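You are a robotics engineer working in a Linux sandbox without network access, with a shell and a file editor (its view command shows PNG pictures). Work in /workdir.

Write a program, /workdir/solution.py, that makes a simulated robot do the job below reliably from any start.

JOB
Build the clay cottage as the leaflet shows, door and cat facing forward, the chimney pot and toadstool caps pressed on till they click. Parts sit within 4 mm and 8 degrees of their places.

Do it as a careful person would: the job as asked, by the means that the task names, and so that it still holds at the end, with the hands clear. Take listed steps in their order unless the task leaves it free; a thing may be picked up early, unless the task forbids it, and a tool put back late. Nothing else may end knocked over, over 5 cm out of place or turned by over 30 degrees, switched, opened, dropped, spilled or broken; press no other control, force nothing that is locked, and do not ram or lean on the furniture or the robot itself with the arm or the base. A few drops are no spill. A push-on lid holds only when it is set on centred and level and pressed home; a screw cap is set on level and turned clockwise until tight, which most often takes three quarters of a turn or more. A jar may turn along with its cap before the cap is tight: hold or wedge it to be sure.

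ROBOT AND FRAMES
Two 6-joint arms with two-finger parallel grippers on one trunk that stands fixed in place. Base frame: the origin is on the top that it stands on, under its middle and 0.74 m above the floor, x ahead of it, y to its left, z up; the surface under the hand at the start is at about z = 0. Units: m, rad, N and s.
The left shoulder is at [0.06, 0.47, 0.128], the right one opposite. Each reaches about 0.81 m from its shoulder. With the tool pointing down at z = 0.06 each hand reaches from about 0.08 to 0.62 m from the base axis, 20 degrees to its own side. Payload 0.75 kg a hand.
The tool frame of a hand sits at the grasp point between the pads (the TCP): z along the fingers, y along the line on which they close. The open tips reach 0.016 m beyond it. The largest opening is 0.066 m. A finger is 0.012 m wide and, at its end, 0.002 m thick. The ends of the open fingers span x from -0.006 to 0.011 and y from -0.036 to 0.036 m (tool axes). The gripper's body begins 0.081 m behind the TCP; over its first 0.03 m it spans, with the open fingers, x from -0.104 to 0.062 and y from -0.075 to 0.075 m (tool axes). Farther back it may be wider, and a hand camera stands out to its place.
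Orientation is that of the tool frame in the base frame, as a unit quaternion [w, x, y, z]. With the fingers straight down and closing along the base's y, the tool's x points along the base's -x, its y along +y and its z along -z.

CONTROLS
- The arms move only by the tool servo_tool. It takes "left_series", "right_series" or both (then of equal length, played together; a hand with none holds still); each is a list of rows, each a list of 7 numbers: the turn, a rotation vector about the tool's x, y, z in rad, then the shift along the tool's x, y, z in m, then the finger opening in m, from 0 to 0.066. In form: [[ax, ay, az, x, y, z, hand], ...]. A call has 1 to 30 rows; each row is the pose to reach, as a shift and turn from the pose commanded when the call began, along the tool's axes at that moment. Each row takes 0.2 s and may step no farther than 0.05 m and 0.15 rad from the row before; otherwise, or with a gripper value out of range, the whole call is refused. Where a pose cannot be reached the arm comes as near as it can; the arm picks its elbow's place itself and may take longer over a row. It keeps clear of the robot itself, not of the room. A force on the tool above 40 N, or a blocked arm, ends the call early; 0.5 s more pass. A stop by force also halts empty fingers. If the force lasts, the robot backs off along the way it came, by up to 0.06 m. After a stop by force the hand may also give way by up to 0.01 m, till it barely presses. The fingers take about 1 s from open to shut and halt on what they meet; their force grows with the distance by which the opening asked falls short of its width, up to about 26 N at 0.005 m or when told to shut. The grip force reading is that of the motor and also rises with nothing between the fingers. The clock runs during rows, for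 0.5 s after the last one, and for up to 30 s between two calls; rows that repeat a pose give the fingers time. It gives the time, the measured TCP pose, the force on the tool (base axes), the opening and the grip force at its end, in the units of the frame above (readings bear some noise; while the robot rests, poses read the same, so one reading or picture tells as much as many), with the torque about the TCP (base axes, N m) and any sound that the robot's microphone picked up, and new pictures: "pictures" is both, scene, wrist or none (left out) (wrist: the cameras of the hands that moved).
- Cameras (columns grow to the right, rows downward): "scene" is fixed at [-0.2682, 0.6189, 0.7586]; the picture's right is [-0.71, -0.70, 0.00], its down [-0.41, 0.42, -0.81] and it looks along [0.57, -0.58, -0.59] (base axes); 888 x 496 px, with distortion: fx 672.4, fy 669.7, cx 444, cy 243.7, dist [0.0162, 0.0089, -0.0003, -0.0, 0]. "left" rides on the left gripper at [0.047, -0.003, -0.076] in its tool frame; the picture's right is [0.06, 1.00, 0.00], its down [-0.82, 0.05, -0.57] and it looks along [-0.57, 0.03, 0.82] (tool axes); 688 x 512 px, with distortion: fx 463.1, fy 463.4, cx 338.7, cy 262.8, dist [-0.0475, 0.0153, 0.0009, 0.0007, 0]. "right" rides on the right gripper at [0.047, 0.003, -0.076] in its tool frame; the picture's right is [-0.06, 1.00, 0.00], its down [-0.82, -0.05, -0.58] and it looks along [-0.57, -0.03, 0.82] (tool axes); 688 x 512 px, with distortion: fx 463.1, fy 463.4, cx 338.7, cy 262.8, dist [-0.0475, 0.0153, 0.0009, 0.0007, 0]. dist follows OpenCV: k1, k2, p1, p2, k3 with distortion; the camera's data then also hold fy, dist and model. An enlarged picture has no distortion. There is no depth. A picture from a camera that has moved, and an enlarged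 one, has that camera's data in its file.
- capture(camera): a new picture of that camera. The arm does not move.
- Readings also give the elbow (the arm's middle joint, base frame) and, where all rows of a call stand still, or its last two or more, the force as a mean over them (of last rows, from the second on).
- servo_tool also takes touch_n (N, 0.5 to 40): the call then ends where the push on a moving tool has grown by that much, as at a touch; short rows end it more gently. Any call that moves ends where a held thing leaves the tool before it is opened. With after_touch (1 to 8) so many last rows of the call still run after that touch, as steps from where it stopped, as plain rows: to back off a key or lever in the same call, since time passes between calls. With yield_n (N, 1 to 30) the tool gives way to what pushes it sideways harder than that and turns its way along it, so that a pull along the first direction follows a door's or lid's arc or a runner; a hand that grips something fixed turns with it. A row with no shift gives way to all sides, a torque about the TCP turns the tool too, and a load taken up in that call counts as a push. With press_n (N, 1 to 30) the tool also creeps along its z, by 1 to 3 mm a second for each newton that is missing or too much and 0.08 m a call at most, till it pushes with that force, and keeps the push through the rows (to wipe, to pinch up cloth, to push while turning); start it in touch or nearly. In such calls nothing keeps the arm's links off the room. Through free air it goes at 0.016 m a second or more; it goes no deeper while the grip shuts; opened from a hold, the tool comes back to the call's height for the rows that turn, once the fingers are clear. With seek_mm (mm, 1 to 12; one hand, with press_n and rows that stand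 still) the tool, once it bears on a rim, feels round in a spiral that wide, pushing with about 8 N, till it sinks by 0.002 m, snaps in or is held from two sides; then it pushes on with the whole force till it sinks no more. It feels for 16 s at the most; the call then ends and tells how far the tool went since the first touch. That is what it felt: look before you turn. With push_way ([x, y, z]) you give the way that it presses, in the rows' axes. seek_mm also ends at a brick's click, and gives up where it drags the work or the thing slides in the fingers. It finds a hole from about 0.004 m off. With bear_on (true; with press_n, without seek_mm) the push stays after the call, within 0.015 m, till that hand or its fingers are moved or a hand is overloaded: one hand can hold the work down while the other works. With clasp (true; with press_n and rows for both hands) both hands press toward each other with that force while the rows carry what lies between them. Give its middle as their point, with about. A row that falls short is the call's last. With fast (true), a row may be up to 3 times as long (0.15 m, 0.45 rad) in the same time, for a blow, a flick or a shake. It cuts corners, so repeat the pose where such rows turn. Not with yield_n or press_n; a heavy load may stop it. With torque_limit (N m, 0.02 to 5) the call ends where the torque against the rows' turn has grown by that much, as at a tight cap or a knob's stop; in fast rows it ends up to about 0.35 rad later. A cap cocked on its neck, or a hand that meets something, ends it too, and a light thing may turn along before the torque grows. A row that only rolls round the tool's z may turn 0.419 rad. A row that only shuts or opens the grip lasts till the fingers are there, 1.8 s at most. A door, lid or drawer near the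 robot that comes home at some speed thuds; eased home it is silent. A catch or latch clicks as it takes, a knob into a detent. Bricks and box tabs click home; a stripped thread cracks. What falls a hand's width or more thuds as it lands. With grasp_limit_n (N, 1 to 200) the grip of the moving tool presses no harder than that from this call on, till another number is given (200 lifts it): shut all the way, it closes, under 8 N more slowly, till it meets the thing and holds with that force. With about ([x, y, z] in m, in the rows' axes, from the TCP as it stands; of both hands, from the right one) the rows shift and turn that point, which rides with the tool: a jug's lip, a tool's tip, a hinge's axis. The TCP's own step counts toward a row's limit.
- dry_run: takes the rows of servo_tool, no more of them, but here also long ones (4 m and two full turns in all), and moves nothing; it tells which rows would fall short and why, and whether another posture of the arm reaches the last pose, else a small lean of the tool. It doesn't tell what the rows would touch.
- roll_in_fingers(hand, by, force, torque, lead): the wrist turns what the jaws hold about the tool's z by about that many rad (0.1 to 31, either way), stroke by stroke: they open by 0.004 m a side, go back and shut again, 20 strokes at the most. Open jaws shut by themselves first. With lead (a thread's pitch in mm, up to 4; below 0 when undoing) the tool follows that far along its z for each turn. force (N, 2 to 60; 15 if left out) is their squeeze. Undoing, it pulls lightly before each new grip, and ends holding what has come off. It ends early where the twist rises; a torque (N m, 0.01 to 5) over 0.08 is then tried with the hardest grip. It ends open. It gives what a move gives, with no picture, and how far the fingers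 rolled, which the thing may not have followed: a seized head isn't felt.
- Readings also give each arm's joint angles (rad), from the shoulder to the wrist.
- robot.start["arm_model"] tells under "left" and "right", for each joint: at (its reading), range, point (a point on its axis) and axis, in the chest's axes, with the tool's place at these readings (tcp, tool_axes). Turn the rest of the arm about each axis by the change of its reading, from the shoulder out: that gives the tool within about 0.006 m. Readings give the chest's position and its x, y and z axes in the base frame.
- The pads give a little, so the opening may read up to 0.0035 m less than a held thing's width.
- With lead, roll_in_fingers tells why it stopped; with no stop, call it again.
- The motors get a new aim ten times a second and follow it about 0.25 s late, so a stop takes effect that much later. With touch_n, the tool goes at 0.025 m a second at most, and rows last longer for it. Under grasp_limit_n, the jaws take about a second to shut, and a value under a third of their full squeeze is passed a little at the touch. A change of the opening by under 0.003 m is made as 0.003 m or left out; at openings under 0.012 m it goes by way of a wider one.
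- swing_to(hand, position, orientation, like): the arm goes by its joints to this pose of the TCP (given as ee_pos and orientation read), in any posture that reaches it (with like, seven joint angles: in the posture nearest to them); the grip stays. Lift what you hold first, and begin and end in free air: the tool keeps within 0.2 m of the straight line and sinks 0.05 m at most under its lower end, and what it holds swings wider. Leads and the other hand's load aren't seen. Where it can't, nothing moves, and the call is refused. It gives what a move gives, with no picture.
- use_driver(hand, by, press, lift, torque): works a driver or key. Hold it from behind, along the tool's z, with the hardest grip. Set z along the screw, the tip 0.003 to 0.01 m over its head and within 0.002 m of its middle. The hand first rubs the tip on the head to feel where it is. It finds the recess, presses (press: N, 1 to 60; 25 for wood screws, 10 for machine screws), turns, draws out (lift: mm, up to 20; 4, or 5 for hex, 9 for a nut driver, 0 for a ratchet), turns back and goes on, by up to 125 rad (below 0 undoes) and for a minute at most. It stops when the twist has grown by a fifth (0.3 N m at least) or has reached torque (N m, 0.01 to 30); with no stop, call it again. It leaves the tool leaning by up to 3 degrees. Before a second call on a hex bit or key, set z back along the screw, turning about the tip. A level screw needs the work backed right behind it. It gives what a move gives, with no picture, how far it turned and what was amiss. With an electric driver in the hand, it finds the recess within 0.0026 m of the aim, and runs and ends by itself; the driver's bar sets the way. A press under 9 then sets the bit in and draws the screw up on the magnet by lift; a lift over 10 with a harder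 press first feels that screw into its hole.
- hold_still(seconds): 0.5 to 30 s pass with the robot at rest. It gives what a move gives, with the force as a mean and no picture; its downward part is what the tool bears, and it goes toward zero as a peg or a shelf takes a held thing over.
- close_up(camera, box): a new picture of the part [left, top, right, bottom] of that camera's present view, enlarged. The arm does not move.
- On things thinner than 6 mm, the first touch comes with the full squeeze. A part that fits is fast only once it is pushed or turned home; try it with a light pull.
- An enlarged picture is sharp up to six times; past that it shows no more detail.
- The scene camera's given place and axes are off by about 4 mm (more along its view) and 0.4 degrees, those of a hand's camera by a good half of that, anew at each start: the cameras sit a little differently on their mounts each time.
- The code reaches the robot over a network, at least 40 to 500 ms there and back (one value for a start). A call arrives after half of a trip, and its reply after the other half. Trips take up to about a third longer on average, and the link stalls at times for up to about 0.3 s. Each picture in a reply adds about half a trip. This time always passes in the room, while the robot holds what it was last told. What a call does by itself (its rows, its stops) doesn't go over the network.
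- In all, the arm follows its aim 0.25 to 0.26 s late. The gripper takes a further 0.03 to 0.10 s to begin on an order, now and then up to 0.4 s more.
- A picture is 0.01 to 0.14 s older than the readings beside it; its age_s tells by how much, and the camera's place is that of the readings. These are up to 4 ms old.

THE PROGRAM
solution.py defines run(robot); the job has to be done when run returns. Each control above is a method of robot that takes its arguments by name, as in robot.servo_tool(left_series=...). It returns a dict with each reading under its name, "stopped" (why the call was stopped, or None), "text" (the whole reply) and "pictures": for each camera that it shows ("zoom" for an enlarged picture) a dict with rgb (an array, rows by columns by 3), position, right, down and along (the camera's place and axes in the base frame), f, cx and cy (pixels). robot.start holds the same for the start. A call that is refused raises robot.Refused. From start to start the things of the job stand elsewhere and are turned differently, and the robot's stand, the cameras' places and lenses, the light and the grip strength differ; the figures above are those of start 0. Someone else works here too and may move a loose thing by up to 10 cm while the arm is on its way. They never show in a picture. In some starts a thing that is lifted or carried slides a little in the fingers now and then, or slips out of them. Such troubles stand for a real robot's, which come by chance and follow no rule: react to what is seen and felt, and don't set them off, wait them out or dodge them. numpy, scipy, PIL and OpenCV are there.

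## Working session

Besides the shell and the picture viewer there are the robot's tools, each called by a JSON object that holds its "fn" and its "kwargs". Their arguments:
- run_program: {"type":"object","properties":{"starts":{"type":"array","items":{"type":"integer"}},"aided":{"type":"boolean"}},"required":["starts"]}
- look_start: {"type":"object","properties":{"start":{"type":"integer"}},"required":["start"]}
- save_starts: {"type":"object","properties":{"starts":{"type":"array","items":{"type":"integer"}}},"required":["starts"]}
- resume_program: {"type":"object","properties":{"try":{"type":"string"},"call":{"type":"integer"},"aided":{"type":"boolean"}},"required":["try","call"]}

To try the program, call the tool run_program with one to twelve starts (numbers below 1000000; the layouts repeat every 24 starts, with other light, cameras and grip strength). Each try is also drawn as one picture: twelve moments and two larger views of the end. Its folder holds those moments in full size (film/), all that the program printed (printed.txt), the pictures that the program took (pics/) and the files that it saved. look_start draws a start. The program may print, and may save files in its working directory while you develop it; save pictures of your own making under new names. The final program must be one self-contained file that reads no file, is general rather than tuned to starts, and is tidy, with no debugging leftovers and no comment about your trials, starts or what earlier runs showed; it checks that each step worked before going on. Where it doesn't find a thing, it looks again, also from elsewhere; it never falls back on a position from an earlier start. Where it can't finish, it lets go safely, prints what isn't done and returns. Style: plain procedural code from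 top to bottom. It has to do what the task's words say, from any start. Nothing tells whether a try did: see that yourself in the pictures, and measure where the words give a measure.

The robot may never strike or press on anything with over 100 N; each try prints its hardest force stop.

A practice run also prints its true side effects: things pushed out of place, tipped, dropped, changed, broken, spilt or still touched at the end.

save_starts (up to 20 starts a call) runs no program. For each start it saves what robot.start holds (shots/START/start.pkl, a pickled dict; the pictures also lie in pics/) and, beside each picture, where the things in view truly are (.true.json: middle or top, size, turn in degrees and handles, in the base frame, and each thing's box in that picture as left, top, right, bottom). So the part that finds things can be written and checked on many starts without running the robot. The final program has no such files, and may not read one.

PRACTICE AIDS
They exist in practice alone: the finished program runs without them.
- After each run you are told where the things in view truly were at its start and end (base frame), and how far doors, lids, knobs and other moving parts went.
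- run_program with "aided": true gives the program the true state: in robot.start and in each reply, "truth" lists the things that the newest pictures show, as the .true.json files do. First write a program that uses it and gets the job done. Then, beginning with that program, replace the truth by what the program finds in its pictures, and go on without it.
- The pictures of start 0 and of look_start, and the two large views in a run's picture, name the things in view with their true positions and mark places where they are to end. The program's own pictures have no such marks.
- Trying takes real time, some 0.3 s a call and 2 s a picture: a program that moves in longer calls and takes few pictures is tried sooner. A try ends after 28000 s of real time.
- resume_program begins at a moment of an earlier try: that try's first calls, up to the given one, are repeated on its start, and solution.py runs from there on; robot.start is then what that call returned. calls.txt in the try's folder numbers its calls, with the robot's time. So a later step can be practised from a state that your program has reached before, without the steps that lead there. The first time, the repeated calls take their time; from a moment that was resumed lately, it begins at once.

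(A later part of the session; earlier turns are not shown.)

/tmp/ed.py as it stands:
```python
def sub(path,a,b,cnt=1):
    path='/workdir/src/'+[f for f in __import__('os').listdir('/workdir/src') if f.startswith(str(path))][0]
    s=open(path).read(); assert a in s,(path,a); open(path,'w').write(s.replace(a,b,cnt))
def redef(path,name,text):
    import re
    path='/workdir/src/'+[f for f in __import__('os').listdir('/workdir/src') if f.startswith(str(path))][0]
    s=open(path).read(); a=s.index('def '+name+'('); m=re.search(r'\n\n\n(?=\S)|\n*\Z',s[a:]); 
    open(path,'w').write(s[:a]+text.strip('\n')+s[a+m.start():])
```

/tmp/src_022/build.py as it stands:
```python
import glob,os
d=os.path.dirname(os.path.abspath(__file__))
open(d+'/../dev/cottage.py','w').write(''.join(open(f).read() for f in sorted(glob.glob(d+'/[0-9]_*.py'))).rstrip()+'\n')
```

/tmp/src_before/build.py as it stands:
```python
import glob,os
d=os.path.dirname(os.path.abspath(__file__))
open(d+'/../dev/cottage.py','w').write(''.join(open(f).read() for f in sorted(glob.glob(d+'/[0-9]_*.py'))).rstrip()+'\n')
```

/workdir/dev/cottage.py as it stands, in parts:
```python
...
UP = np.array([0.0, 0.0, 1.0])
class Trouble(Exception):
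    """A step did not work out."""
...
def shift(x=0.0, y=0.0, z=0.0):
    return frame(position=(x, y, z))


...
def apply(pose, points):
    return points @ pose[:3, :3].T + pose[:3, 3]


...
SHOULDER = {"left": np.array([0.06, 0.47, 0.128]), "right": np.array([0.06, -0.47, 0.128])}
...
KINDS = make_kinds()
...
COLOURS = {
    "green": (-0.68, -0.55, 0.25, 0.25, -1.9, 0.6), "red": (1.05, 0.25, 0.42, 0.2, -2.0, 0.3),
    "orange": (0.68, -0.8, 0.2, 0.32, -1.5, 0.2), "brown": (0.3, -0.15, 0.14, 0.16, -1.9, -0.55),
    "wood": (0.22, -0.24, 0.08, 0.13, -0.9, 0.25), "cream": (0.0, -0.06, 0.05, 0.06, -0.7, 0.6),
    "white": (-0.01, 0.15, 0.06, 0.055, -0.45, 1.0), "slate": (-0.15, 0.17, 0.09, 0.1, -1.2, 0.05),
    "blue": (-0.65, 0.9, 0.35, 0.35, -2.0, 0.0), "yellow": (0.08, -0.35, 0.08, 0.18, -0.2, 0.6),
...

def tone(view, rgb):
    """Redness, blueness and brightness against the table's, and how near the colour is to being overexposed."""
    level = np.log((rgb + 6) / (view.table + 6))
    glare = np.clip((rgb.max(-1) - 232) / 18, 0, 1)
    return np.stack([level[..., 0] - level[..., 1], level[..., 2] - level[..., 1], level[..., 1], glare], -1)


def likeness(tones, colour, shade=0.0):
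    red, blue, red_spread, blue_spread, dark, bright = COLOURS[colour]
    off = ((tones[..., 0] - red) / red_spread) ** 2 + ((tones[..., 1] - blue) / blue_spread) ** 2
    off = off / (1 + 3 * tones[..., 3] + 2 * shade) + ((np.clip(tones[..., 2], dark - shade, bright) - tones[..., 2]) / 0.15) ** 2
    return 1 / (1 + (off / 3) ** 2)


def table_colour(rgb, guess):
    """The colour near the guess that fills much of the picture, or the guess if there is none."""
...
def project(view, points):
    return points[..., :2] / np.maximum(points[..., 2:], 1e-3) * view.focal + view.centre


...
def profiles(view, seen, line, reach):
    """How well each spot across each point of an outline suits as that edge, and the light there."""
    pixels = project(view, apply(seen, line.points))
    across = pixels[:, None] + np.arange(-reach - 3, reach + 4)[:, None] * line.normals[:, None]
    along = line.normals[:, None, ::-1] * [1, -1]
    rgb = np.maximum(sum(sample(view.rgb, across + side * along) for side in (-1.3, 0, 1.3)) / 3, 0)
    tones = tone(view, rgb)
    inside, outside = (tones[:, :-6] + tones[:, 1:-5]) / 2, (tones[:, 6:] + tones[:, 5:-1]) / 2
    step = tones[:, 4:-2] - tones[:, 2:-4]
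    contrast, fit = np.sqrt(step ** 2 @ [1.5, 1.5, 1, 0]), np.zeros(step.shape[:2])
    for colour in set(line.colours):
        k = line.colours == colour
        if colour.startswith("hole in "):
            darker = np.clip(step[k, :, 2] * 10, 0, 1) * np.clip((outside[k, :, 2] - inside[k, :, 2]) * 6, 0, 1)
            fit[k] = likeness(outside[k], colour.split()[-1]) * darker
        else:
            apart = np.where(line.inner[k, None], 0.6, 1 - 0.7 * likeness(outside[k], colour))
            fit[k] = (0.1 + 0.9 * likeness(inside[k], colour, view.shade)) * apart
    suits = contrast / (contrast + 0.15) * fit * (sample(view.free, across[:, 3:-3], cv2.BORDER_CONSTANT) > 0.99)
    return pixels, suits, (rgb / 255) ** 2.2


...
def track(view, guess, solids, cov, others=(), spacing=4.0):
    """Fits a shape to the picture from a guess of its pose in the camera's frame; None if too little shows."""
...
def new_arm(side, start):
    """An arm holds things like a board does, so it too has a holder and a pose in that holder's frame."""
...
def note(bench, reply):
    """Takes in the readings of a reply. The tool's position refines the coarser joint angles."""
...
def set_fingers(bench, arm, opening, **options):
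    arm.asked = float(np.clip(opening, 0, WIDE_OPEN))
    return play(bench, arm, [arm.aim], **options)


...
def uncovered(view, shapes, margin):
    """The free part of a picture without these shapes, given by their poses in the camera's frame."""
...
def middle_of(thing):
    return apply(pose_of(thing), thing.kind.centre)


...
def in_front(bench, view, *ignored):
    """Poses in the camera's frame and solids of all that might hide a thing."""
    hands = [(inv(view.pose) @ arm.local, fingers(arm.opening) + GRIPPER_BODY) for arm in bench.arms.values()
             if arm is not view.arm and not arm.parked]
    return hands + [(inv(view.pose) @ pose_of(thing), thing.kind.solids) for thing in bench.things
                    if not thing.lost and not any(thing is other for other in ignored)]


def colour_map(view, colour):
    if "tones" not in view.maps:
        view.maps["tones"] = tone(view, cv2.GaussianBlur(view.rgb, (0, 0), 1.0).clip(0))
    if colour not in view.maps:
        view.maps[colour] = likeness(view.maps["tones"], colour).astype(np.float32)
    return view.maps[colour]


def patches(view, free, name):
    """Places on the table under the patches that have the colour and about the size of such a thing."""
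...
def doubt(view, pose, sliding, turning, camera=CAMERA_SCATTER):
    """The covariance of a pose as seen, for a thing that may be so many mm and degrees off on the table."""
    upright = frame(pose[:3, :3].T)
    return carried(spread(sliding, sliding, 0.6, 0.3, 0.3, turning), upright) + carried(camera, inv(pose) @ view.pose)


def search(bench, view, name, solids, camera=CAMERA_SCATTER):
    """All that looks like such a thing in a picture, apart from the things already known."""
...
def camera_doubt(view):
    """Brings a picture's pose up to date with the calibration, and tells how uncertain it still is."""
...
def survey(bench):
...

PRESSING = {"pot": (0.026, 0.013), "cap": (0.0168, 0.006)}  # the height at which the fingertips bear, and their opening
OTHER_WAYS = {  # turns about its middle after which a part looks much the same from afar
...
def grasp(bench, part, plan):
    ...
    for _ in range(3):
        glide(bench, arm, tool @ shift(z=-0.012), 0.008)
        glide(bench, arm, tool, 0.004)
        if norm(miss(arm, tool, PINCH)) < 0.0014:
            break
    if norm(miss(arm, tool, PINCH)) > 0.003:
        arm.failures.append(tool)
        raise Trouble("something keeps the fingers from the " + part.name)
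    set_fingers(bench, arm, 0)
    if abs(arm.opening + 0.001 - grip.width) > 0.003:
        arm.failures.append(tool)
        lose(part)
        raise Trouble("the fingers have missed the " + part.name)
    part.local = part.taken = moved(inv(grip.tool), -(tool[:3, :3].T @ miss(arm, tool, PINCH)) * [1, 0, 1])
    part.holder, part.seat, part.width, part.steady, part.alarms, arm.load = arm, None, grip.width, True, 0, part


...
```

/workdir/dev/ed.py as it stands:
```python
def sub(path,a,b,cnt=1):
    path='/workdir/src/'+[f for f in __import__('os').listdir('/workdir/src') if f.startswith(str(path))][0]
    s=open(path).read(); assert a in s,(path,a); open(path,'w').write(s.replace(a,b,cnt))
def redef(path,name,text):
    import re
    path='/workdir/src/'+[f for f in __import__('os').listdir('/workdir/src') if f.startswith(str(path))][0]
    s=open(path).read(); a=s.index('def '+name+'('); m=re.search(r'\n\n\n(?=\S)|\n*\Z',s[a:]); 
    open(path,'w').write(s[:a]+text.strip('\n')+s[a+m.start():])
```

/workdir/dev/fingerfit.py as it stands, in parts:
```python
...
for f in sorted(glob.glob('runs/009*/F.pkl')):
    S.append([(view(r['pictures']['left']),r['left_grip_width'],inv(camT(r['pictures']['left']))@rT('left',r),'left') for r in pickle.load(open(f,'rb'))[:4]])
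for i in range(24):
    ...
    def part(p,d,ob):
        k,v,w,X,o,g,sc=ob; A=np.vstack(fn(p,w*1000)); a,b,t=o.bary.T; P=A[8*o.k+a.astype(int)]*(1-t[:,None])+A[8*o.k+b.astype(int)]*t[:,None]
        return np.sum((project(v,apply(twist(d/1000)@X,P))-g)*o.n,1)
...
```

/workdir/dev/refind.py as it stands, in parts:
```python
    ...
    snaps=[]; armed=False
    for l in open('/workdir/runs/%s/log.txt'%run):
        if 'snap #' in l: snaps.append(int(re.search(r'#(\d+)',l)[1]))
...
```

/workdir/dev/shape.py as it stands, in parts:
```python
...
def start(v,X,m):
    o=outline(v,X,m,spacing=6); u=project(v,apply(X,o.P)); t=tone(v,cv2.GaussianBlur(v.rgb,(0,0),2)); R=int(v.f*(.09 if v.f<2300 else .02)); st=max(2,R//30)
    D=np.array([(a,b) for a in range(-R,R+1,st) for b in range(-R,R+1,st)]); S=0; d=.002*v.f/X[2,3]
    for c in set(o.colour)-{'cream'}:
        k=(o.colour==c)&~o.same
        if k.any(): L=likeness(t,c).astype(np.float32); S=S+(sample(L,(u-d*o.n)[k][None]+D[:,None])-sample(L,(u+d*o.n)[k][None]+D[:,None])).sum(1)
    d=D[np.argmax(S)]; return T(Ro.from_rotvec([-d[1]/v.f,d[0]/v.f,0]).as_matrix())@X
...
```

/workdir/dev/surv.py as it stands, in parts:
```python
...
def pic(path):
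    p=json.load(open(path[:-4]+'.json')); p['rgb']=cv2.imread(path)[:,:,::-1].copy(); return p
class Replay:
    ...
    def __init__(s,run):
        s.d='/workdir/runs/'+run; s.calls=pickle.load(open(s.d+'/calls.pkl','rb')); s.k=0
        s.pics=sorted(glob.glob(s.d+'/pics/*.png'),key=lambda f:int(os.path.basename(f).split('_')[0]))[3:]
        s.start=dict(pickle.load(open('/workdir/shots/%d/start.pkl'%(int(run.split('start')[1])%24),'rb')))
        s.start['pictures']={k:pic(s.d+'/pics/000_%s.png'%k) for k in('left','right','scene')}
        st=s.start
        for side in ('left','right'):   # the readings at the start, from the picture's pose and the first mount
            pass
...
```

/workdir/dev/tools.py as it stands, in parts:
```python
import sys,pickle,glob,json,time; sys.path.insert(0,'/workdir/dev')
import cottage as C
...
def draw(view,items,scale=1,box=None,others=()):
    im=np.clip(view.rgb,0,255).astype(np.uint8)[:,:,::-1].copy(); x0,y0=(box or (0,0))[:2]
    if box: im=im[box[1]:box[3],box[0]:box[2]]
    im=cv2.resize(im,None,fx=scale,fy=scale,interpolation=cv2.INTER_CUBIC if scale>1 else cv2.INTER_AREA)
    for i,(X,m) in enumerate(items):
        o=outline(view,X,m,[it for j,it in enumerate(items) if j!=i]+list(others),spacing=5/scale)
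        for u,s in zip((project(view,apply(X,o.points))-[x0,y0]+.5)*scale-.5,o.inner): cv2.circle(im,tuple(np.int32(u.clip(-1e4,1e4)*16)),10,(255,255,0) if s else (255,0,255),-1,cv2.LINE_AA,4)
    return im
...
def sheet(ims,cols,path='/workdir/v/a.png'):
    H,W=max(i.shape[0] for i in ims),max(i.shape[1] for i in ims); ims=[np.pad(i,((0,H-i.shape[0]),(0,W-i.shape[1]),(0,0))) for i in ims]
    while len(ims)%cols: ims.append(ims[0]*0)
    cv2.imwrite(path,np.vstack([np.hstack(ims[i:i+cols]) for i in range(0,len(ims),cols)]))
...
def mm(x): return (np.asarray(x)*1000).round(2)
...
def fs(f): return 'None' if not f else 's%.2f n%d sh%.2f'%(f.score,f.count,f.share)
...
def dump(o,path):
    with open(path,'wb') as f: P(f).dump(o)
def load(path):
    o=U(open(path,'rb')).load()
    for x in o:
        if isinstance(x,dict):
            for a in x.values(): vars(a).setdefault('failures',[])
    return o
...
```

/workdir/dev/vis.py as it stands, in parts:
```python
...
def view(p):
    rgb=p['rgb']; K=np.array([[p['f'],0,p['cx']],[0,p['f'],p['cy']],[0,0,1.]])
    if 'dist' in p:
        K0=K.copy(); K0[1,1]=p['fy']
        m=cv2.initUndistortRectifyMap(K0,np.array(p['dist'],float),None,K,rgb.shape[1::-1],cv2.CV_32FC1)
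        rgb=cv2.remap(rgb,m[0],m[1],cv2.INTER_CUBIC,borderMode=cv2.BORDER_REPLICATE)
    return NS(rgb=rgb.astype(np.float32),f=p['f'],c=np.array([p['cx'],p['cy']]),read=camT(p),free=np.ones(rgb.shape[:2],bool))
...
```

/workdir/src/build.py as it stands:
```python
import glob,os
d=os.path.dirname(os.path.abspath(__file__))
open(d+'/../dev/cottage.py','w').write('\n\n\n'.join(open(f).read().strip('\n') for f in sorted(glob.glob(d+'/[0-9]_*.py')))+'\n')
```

View /workdir/v/a.png

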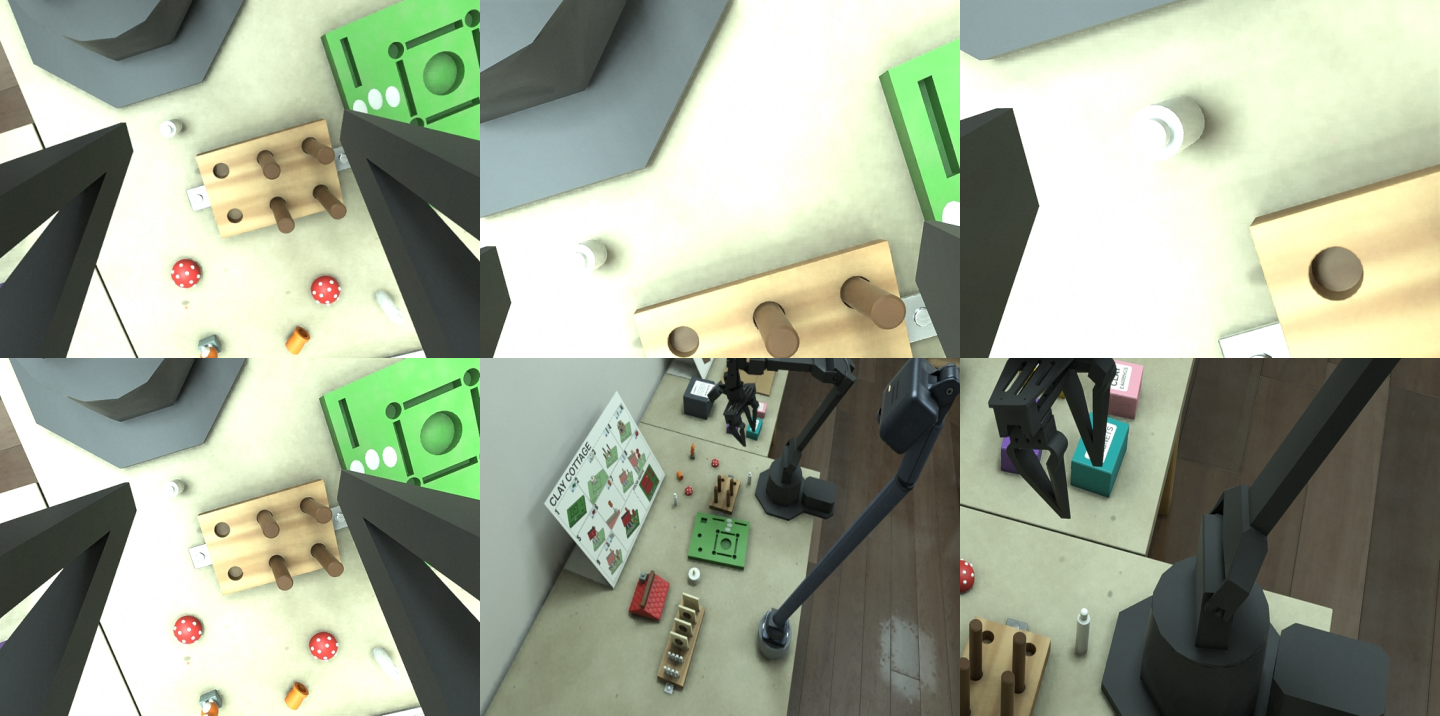

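```bash
cd /workdir; cat > dev/glare.py <<'EOF'
import os; os.environ['OMP_NUM_THREADS']=os.environ['OPENBLAS_NUM_THREADS']='1'
import sys; sys.path.insert(0,'/workdir/dev')
from surv import *
import surv
run_=sys.argv[1]
class R2(Replay):
    def __getattr__(s,n):
        def g(**k):
            name,_,r=s.calls[s.k]; s.k+=1
            if name!=n: raise Trouble('replay ends')
            r=dict(r)
            if k.get('pictures'): f=s.pics.pop(0); r['pictures']={f.split('_')[-1][:-4]:pic(f)}
            return r
        return g
R=R2(run_); b=Record(robot=R,arms={s:new_arm(s,R.start) for s in SHOULDER},things=[],clicks=0)
for s,a in b.arms.items():
    ref=pickle.load(open('/workdir/shots/0/start.pkl','rb')); a.mount=new_arm(s,ref).mount
note(b,R.start); V=[]; s0=C.snap
def sn(*a): v=s0(*a); V.append(v); return v
C.snap=sn
try: C.survey(b)
except Trouble as e: print(e)
for v in V: camera_doubt(v); v.maps={}
b.robot=None
dump((V,b.arms,b.things),'/workdir/v/glare.pkl')
print(len(V),[(t.name,mm(middle_of(t))[:2].round().tolist()) for t in b.things if t.holder is None])
EOF
time python3 dev/glare.py 045_start90
cat > dev/glare2.py <<'EOF'
import sys; sys.path.insert(0,'/workdir/dev')
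from tools import *
V,arms,things=load('/workdir/v/glare.pkl'); b=Record(arms=arms,things=[t for t in things if t.name!='stem'])
for a in arms.values(): a.parked=True
ims=[]
for i,v in enumerate(V):
    for nm,P in (('A',(.44,-.302,0)),('B',(.194,-.466,0))):
        pose=shift(*P); u=project(v,apply(inv(v.pose),np.array(P)+.02*UP))
        if not(20<u[0]<668 and 20<u[1]<492) or v.free[int(u[1]),int(u[0])]<1: continue
        f=track(v,inv(v.pose)@pose,KINDS['stem'].solids,doubt(v,pose,2.5,8),in_front(b,v))
        pl=patches(v,uncovered(v,in_front(b,v),3),'stem'); d=min([norm(p-P[:2]) for p in pl],default=9)
        fs_=[g for g in search(b,v,'stem',KINDS['stem'].solids)]
        print(i,nm,'table',v.table.round(),'fit',fs(f),f and mm((v.pose@f.seen)[:2,3]-P[:2]),'nearest patch %.0f of %d'%(d*1e3,len(pl)),'found',[(mm((v.pose@g.seen)[:2,3]).round().tolist(),round(g.score,2)) for g in fs_])
        box=[int(np.clip(u[0]-50,0,588)),int(np.clip(u[1]-50,0,412))]; box+= [box[0]+100,box[1]+100]
        a=draw(v,[(f.seen,KINDS['stem'].solids)] if f else [],2,box); m=cv2.resize((colour_map(v,'white')[box[1]:box[3],box[0]:box[2]]*255).astype(np.uint8),None,fx=2,fy=2)
        cv2.putText(a,'%d%s'%(i,nm),(3,15),0,.5,(0,0,255),1); ims.append(np.vstack([a,np.dstack([m]*3)]))
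sheet(ims,7)
EOF
python3 dev/glare2.py
```

```text
not found: stem
42 [('lawn', [240.0, -223.0]), ('rack', [263.0, 92.0]), ('stand', [269.0, -389.0]), ('roof', [405.0, 15.0]), ('leaflet', [605.0, -191.0]), ('cap', [409.0, -361.0]), ('cap', [346.0, -504.0]), ('cat', [443.0, -507.0]), ('pot', [463.0, -407.0]), ('light', [288.0, -87.0]), ('stem', [438.0, -301.0])]
6 A table [209. 219. 182.] fit s0.50 n29 sh0.83 [-1.4   1.33] nearest patch 2 of 6 found [([439.0, -301.0], 0.49)]
7 A table [226. 237. 201.] fit s0.23 n30 sh0.67 [0.69 1.47] nearest patch 9000 of 0 found []
7 B table [226. 237. 201.] fit s0.17 n30 sh0.83 [-1.03 -5.24] nearest patch 9000 of 0 found []
13 A table [218. 228. 190.] fit s0.25 n37 sh0.82 [-1.38  0.23] nearest patch 9000 of 0 found []
14 A table [219. 230. 190.] fit s0.22 n35 sh0.81 [-0.96  1.71] nearest patch 9000 of 0 found []
15 A table [222. 232. 194.] fit s0.49 n33 sh0.79 [-0.94  1.35] nearest patch 2 of 2 found [([439.0, -301.0], 0.48)]
16 B table [220. 233. 195.] fit s0.31 n34 sh0.89 [-1.86  1.45] nearest patch 9000 of 0 found []
29 A table [218. 229. 193.] fit s0.26 n36 sh0.86 [-1.43  0.93] nearest patch 40 of 2 found []
30 B table [224. 237. 200.] fit s0.06 n35 sh0.83 [-2.17  0.93] nearest patch 121 of 2 found []
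31 A table [220. 231. 196.] fit s0.23 n37 sh0.84 [-1.63  0.52] nearest patch 355 of 1 found []
35 A table [208. 219. 182.] fit s0.10 n33 sh0.80 [-1.55 -0.13] nearest patch 264 of 2 found []
36 A table [209. 219. 182.] fit s0.10 n36 sh0.82 [-2.03  0.14] nearest patch 142 of 1 found []
38 A table [168. 172. 145.] fit s0.21 n32 sh0.86 [-2.29  0.2 ] nearest patch 34 of 1 found []
real	0m40.922s
user	0m40.213s
sys	0m0.656s
```

View /workdir/v/a.png

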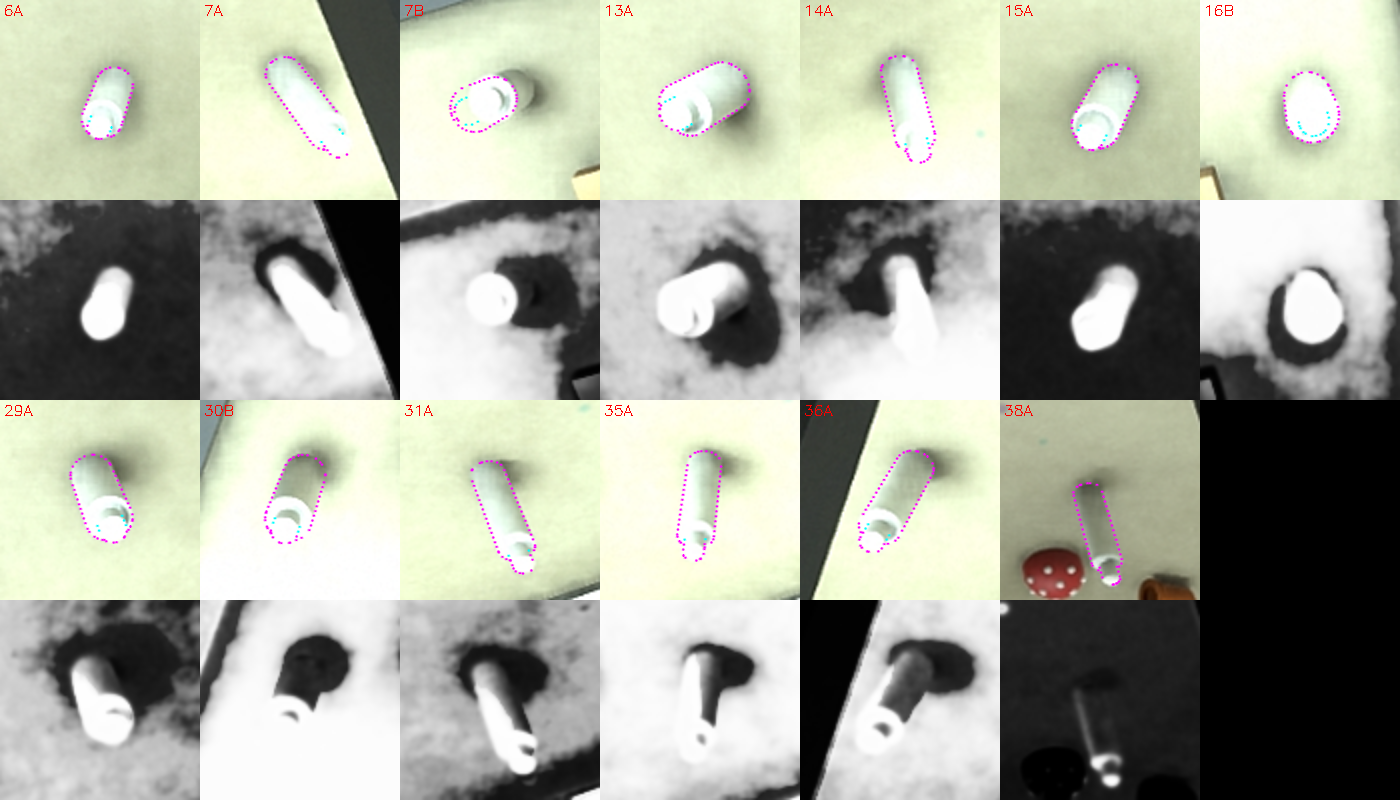

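```bash
cd /workdir; rm -rf /tmp/src_039; cp -r src /tmp/src_039; grep -n "tone(\|tones\b" src/*.py | cut -c1-190; python3 - <<'EOF'
import sys; sys.path.insert(0,'/workdir/dev')
from ed import *
redef(3,'tone','''
def tone(view, rgb):
    """Redness, blueness and brightness against the table's, and how nearly one channel and all three are overexposed."""
    level = np.log((rgb + 6) / (view.table + 6))
    glare = [np.clip((channel - 232) / 18, 0, 1) for channel in (rgb.max(-1), rgb.min(-1))]
    return np.stack([level[..., 0] - level[..., 1], level[..., 2] - level[..., 1], level[..., 1], *glare], -1)
''')
redef(3,'likeness','''
def likeness(tones, colour, shade=0.0):
    red, blue, red_spread, blue_spread, dark, bright = COLOURS[colour]
    off = ((tones[..., 0] - red) / red_spread) ** 2 + ((tones[..., 1] - blue) / blue_spread) ** 2
    off = off / (1 + 3 * tones[..., 4 if colour == "white" else 3] + 2 * shade)
    off = off + ((np.clip(tones[..., 2], dark - shade, bright) - tones[..., 2]) / 0.15) ** 2
    return 1 / (1 + (off / 3) ** 2)
''')
sub(3,'step ** 2 @ [1.5, 1.5, 1, 0]','step[..., :3] ** 2 @ [1.5, 1.5, 1]')
EOF
python3 src/build.py; python3 dev/glare2.py
```

```text
src/3_vision.py:15:def tone(view, rgb):
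src/3_vision.py:22:def likeness(tones, colour, shade=0.0):
src/3_vision.py:24:    off = ((tones[..., 0] - red) / red_spread) ** 2 + ((tones[..., 1] - blue) / blue_spread) ** 2
src/3_vision.py:25:    off = off / (1 + 3 * tones[..., 3] + 2 * shade) + ((np.clip(tones[..., 2], dark - shade, bright) - tones[..., 2]) / 0.15) ** 2
src/3_vision.py:33:        off = abs(tone(Record(table=colour), pixels))
src/3_vision.py:116:    tones = tone(view, rgb)
src/3_vision.py:117:    inside, outside = (tones[:, :-6] + tones[:, 1:-5]) / 2, (tones[:, 6:] + tones[:, 5:-1]) / 2
src/3_vision.py:118:    step = tones[:, 4:-2] - tones[:, 2:-4]
src/3_vision.py:201:            matches.append(likeness(tone(view, sample(view.rgb, project(view, apply(seen, points)))), body.colour, 0.4).mean())
src/5_world.py:93:    if "tones" not in view.maps:
src/5_world.py:94:        view.maps["tones"] = tone(view, cv2.GaussianBlur(view.rgb, (0, 0), 1.0).clip(0))
src/5_world.py:96:        view.maps[colour] = likeness(view.maps["tones"], colour).astype(np.float32)
src/5_world.py:406:    return own * np.clip((view.maps["tones"][..., 2] - 0.08) / 0.1, 0, 1).astype(np.float32) if colour == "cream" else own
6 A table [209. 219. 182.] fit s0.49 n29 sh0.83 [-1.42  1.32] nearest patch 2 of 1 found [([439.0, -301.0], 0.49)]
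7 A table [226. 237. 201.] fit s0.28 n30 sh0.67 [0.58 1.55] nearest patch 4 of 2 found [([441.0, -300.0], 0.27)]
7 B table [226. 237. 201.] fit s0.20 n29 sh0.83 [-2.09  0.78] nearest patch 299 of 2 found [([441.0, -300.0], 0.27)]
13 A table [218. 228. 190.] fit s0.30 n37 sh0.82 [-1.42  0.24] nearest patch 2 of 2 found [([439.0, -302.0], 0.3)]
14 A table [219. 230. 190.] fit s0.27 n35 sh0.81 [-1.02  1.71] nearest patch 9000 of 0 found []
15 A table [222. 232. 194.] fit s0.48 n33 sh0.79 [-0.91  1.4 ] nearest patch 2 of 2 found [([439.0, -301.0], 0.48)]
16 B table [220. 233. 195.] fit s0.33 n34 sh0.89 [-1.87  1.45] nearest patch 3 of 1 found [([192.0, -465.0], 0.33)]
29 A table [218. 229. 193.] fit s0.31 n36 sh0.86 [-1.46  0.93] nearest patch 1 of 2 found [([439.0, -301.0], 0.31)]
30 B table [224. 237. 200.] fit s0.08 n35 sh0.83 [-2.19  0.91] nearest patch 121 of 3 found []
31 A table [220. 231. 196.] fit s0.28 n37 sh0.84 [-1.8   0.55] nearest patch 2 of 4 found [([438.0, -301.0], 0.3)]
35 A table [208. 219. 182.] fit s0.16 n34 sh0.83 [-1.63 -0.1 ] nearest patch 259 of 1 found []
36 A table [209. 219. 182.] fit s0.16 n36 sh0.82 [-2.13  0.19] nearest patch 9 of 2 found []
38 A table [168. 172. 145.] fit s0.21 n32 sh0.86 [-2.29  0.2 ] nearest patch 34 of 1 found []
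```

View /workdir/v/a.png

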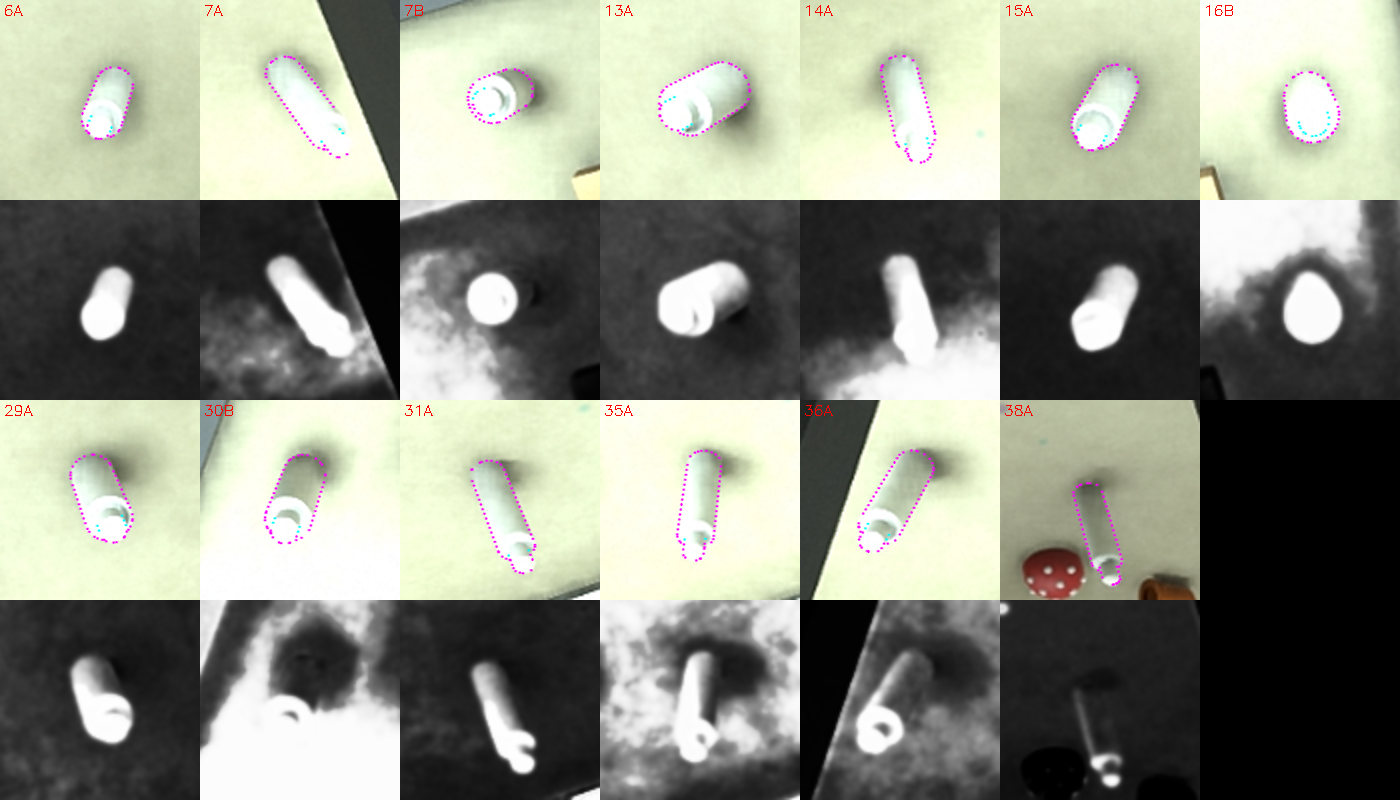

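{"fn": "save_starts", "kwargs": {"starts": [200,201,202,203,204,205,206,207,208,209,210,211,212,213,214,215,216,217,218,219]}}

```text
shots/200: start.pkl, pics/000_scene.true.json, pics/000_right.true.json, pics/000_left.true.json
shots/201: start.pkl, pics/000_scene.true.json, pics/000_right.true.json, pics/000_left.true.json
shots/202: start.pkl, pics/000_scene.true.json, pics/000_right.true.json, pics/000_left.true.json
shots/203: start.pkl, pics/000_scene.true.json, pics/000_right.true.json, pics/000_left.true.json
shots/204: start.pkl, pics/000_scene.true.json, pics/000_right.true.json, pics/000_left.true.json
shots/205: start.pkl, pics/000_scene.true.json, pics/000_right.true.json, pics/000_left.true.json
shots/206: start.pkl, pics/000_scene.true.json, pics/000_right.true.json, pics/000_left.true.json
shots/207: start.pkl, pics/000_scene.true.json, pics/000_right.true.json, pics/000_left.true.json
shots/208: start.pkl, pics/000_scene.true.json, pics/000_right.true.json, pics/000_left.true.json
shots/209: start.pkl, pics/000_scene.true.json, pics/000_right.true.json, pics/000_left.true.json
shots/210: start.pkl, pics/000_scene.true.json, pics/000_right.true.json, pics/000_left.true.json
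shots/211: start.pkl, pics/000_scene.true.json, pics/000_right.true.json, pics/000_left.true.json
shots/212: start.pkl, pics/000_scene.true.json, pics/000_right.true.json, pics/000_left.true.json
shots/213: start.pkl, pics/000_scene.true.json, pics/000_right.true.json, pics/000_left.true.json
shots/214: start.pkl, pics/000_scene.true.json, pics/000_right.true.json, pics/000_left.true.json
shots/215: start.pkl, pics/000_scene.true.json, pics/000_right.true.json, pics/000_left.true.json
shots/216: start.pkl, pics/000_scene.true.json, pics/000_right.true.json, pics/000_left.true.json
shots/217: start.pkl, pics/000_scene.true.json, pics/000_right.true.json, pics/000_left.true.json
shots/218: start.pkl, pics/000_scene.true.json, pics/000_right.true.json, pics/000_left.true.json
shots/219: start.pkl, pics/000_scene.true.json, pics/000_right.true.json, pics/000_left.true.json
```

```bash
cd /workdir; python3 - <<'EOF'
import sys; sys.path.insert(0,'/workdir/dev')
from ed import *
sub(7,'''    set_fingers(bench, arm, 0)
''','''    set_fingers(bench, arm, 0, grasp_limit_n=SQUEEZE.get(part.name, 200))
''')
sub(7,'''PRESSING = {''','''SQUEEZE = {"light": 18}  # N; its thin plastic does not bear a full grip
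PRESSING = {''')
import pickle,glob,re,os
for d in sorted(glob.glob('/workdir/runs/0[2-3]*_start*')):
    if not os.path.exists(d+'/log.txt') or not os.path.exists(d+'/calls.pkl'): continue
    log=open(d+'/log.txt').read(); ms=list(re.finditer(r'TROUBLE #(\d+) (the (\w+) has left the fingers|the fingers have missed the (\w+))',log))
    if not ms: continue
    calls=pickle.load(open(d+'/calls.pkl','rb'))
    for m in ms:
        n=int(m.group(1))
        if n<=len(calls) and 'clock' in calls[n-1][2]: r=calls[n-1][2]; print(os.path.basename(d),n,m.group(2),r['left_grip_width'],r['right_grip_width'])
EOF
python3 src/build.py; grep -n "set_fingers(.*=" dev/cottage.py
cat > dev/scan.py <<'EOF'
import sys; sys.path.insert(0,'/workdir/dev')
from tools import *
rows=[]
for d in glob.glob('/workdir/shots/*'):
    s=int(os.path.basename(d)); st=pickle.load(open(d+'/start.pkl','rb'))
    for side in('left','right'):
        a=new_arm(side,st); rgb=st['pictures'][side]['rgb'].astype(np.float32); g=rgb[...,1]
        flat=abs(g-a.table[1])<25; noise=np.median(abs(g-cv2.medianBlur(g,3))[flat]+0)+np.mean(abs(g-cv2.GaussianBlur(g,(0,0),1))[flat].clip(0,8))
        gr=np.hypot(cv2.Sobel(g,5,1,0),cv2.Sobel(g,5,0,1)); sharp=np.percentile(gr,99.5)/a.table[1]
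        rows.append(dict(s=s,k=side[0],lum=a.table[1],red=np.log(a.table[0]/a.table[1]),blue=np.log(a.table[2]/a.table[1]),noise=noise/a.table[1]*100,sharp=sharp))
print(len(rows))
for key in('lum','red','blue','noise','sharp'):
    for k in 'lr':
        r=sorted([x for x in rows if x['k']==k],key=lambda x:x[key]); f=lambda x:'%d:%.3g'%(x['s'],x[key])
        print(key,k,'low',*map(f,r[:4]),'| med %.3g | high'%r[len(r)//2][key],*map(f,r[-4:]))
EOF
```

```text
024_start19 379 the roof has left the fingers 0.0 0.0659
029_start23 195 the door has left the fingers 0.0 0.066
029_start9 178 the door has left the fingers 0.0 0.0659
031_start0 45 the light has left the fingers 0.0659 0.0
031_start1 46 the light has left the fingers 0.0659 0.0
031_start10 45 the light has left the fingers 0.0 0.066
031_start10 128 the log has left the fingers 0.0657 0.0
031_start10 275 the wall has left the fingers 0.0 0.066
031_start10 889 the roof has left the fingers 0.0 0.0657
031_start10 962 the pot has left the fingers 0.0657 0.0
031_start10 1034 the stem has left the fingers 0.0657 0.0
031_start10 1150 the cap has left the fingers 0.0657 0.0
031_start10 1266 the fingers have missed the cap 0.0 0.0655
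031_start10 1424 the cat has left the fingers 0.066 0.0
031_start10 1581 the fence has left the fingers 0.0 0.066
031_start11 44 the light has left the fingers 0.0 0.0659
031_start11 134 the log has left the fingers 0.0659 0.0
031_start11 342 the wall has left the fingers 0.0 0.0655
031_start11 968 the roof has left the fingers 0.0 0.0655
031_start11 1055 the pot has left the fingers 0.0659 0.0
031_start11 1290 the stem has left the fingers 0.0659 0.0
031_start2 47 the light has left the fingers 0.0 0.0659
031_start2 186 the log has left the fingers 0.0659 0.0
031_start2 424 the wall has left the fingers 0.0 0.0659
031_start2 663 the roof has left the fingers 0.0659 0.0
031_start2 769 the pot has left the fingers 0.0 0.0655
031_start4 45 the light has left the fingers 0.0 0.0659
031_start4 154 the log has left the fingers 0.0657 0.0
031_start4 338 the wall has left the fingers 0.0 0.0659
031_start4 612 the roof has left the fingers 0.0 0.0655
031_start4 702 the pot has left the fingers 0.0659 0.0
031_start4 831 the stem has left the fingers 0.0659 0.0
031_start4 925 the cap has left the fingers 0.0659 0.0
031_start4 990 the cat has left the fingers 0.0659 0.0
031_start4 1141 the fence has left the fingers 0.0 0.0659
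035_start75 77 the light has left the fingers 0.0659 0.0338
1695:    set_fingers(bench, arm, 0, grasp_limit_n=SQUEEZE.get(part.name, 200))
```

{"fn": "save_starts", "kwargs": {"starts": [220,221,222,223,224,225,226,227,228,229,230,231,232,233,234,235,236,237,238,239]}}

```text
shots/220: start.pkl, pics/000_scene.true.json, pics/000_right.true.json, pics/000_left.true.json
shots/221: start.pkl, pics/000_scene.true.json, pics/000_right.true.json, pics/000_left.true.json
shots/222: start.pkl, pics/000_scene.true.json, pics/000_right.true.json, pics/000_left.true.json
shots/223: start.pkl, pics/000_scene.true.json, pics/000_right.true.json, pics/000_left.true.json
shots/224: start.pkl, pics/000_scene.true.json, pics/000_right.true.json, pics/000_left.true.json
shots/225: start.pkl, pics/000_scene.true.json, pics/000_right.true.json, pics/000_left.true.json
shots/226: start.pkl, pics/000_scene.true.json, pics/000_right.true.json, pics/000_left.true.json
shots/227: start.pkl, pics/000_scene.true.json, pics/000_right.true.json, pics/000_left.true.json
shots/228: start.pkl, pics/000_scene.true.json, pics/000_right.true.json, pics/000_left.true.json
shots/229: start.pkl, pics/000_scene.true.json, pics/000_right.true.json, pics/000_left.true.json
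shots/230: start.pkl, pics/000_scene.true.json, pics/000_right.true.json, pics/000_left.true.json
shots/231: start.pkl, pics/000_scene.true.json, pics/000_right.true.json, pics/000_left.true.json
shots/232: start.pkl, pics/000_scene.true.json, pics/000_right.true.json, pics/000_left.true.json
shots/233: start.pkl, pics/000_scene.true.json, pics/000_right.true.json, pics/000_left.true.json
shots/234: start.pkl, pics/000_scene.true.json, pics/000_right.true.json, pics/000_left.true.json
shots/235: start.pkl, pics/000_scene.true.json, pics/000_right.true.json, pics/000_left.true.json
shots/236: start.pkl, pics/000_scene.true.json, pics/000_right.true.json, pics/000_left.true.json
shots/237: start.pkl, pics/000_scene.true.json, pics/000_right.true.json, pics/000_left.true.json
shots/238: start.pkl, pics/000_scene.true.json, pics/000_right.true.json, pics/000_left.true.json
shots/239: start.pkl, pics/000_scene.true.json, pics/000_right.true.json, pics/000_left.true.json
```

{"fn": "save_starts", "kwargs": {"starts": [240,241,242,243,244,245,246,247,248,249,250,251,252,253,254,255,256,257,258,259]}}

```text
shots/240: start.pkl, pics/000_scene.true.json, pics/000_right.true.json, pics/000_left.true.json
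shots/241: start.pkl, pics/000_scene.true.json, pics/000_right.true.json, pics/000_left.true.json
shots/242: start.pkl, pics/000_scene.true.json, pics/000_right.true.json, pics/000_left.true.json
shots/243: start.pkl, pics/000_scene.true.json, pics/000_right.true.json, pics/000_left.true.json
shots/244: start.pkl, pics/000_scene.true.json, pics/000_right.true.json, pics/000_left.true.json
shots/245: start.pkl, pics/000_scene.true.json, pics/000_right.true.json, pics/000_left.true.json
shots/246: start.pkl, pics/000_scene.true.json, pics/000_right.true.json, pics/000_left.true.json
shots/247: start.pkl, pics/000_scene.true.json, pics/000_right.true.json, pics/000_left.true.json
shots/248: start.pkl, pics/000_scene.true.json, pics/000_right.true.json, pics/000_left.true.json
shots/249: start.pkl, pics/000_scene.true.json, pics/000_right.true.json, pics/000_left.true.json
shots/250: start.pkl, pics/000_scene.true.json, pics/000_right.true.json, pics/000_left.true.json
shots/251: start.pkl, pics/000_scene.true.json, pics/000_right.true.json, pics/000_left.true.json
shots/252: start.pkl, pics/000_scene.true.json, pics/000_right.true.json, pics/000_left.true.json
shots/253: start.pkl, pics/000_scene.true.json, pics/000_right.true.json, pics/000_left.true.json
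shots/254: start.pkl, pics/000_scene.true.json, pics/000_right.true.json, pics/000_left.true.json
shots/255: start.pkl, pics/000_scene.true.json, pics/000_right.true.json, pics/000_left.true.json
shots/256: start.pkl, pics/000_scene.true.json, pics/000_right.true.json, pics/000_left.true.json
shots/257: start.pkl, pics/000_scene.true.json, pics/000_right.true.json, pics/000_left.true.json
shots/258: start.pkl, pics/000_scene.true.json, pics/000_right.true.json, pics/000_left.true.json
shots/259: start.pkl, pics/000_scene.true.json, pics/000_right.true.json, pics/000_left.true.json
```

{"fn": "save_starts", "kwargs": {"starts": [260,261,262,263,264,265,266,267,268,269,270,271,272,273,274,275,276,277,278,90]}}

```text
shots/260: start.pkl, pics/000_scene.true.json, pics/000_right.true.json, pics/000_left.true.json
shots/261: start.pkl, pics/000_scene.true.json, pics/000_right.true.json, pics/000_left.true.json
shots/262: start.pkl, pics/000_scene.true.json, pics/000_right.true.json, pics/000_left.true.json
shots/263: start.pkl, pics/000_scene.true.json, pics/000_right.true.json, pics/000_left.true.json
shots/264: start.pkl, pics/000_scene.true.json, pics/000_right.true.json, pics/000_left.true.json
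shots/265: start.pkl, pics/000_scene.true.json, pics/000_right.true.json, pics/000_left.true.json
shots/266: start.pkl, pics/000_scene.true.json, pics/000_right.true.json, pics/000_left.true.json
shots/267: start.pkl, pics/000_scene.true.json, pics/000_right.true.json, pics/000_left.true.json
shots/268: start.pkl, pics/000_scene.true.json, pics/000_right.true.json, pics/000_left.true.json
shots/269: start.pkl, pics/000_scene.true.json, pics/000_right.true.json, pics/000_left.true.json
shots/270: start.pkl, pics/000_scene.true.json, pics/000_right.true.json, pics/000_left.true.json
shots/271: start.pkl, pics/000_scene.true.json, pics/000_right.true.json, pics/000_left.true.json
shots/272: start.pkl, pics/000_scene.true.json, pics/000_right.true.json, pics/000_left.true.json
shots/273: start.pkl, pics/000_scene.true.json, pics/000_right.true.json, pics/000_left.true.json
shots/274: start.pkl, pics/000_scene.true.json, pics/000_right.true.json, pics/000_left.true.json
shots/275: start.pkl, pics/000_scene.true.json, pics/000_right.true.json, pics/000_left.true.json
shots/276: start.pkl, pics/000_scene.true.json, pics/000_right.true.json, pics/000_left.true.json
shots/277: start.pkl, pics/000_scene.true.json, pics/000_right.true.json, pics/000_left.true.json
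shots/278: start.pkl, pics/000_scene.true.json, pics/000_right.true.json, pics/000_left.true.json
shots/90: start.pkl, pics/000_scene.true.json, pics/000_right.true.json, pics/000_left.true.json
```

```bash
cd /workdir; python3 dev/scan.py
```

```text
208
lum l low 212:106 267:116 243:125 220:126 | med 160 | high 11:189 244:189 255:201 0:224
lum r low 219:130 237:134 217:139 236:139 | med 160 | high 277:184 253:193 235:214 90:238
red l low 220:-0.142 20:-0.134 268:-0.122 3:-0.12 | med -0.0645 | high 90:-0.0158 244:-0.0109 23:-0.00347 248:0.0407
red r low 14:-0.155 254:-0.117 211:-0.109 17:-0.103 | med -0.0595 | high 200:-0.0154 222:-0.0111 249:-0.0054 229:0.0172
blue l low 248:-0.253 8:-0.226 22:-0.223 243:-0.209 | med -0.173 | high 245:-0.135 214:-0.134 237:-0.131 255:-0.124
blue r low 237:-0.246 249:-0.224 262:-0.217 229:-0.213 | med -0.172 | high 233:-0.14 211:-0.139 14:-0.119 240:-0.117
noise l low 244:0.262 255:0.327 229:0.33 238:0.333 | med 1.16 | high 220:2.04 265:2.06 241:2.17 267:2.31
noise r low 90:0.391 265:0.406 226:0.415 2:0.42 | med 1.23 | high 273:1.74 23:1.77 231:1.79 212:1.79
sharp l low 253:1.52 244:1.53 229:1.55 227:1.56 | med 2 | high 3:3.36 220:3.45 267:3.46 254:3.5
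sharp r low 271:2.11 222:2.12 246:2.12 257:2.14 | med 2.76 | high 12:3.51 11:3.55 274:3.72 208:3.75
```

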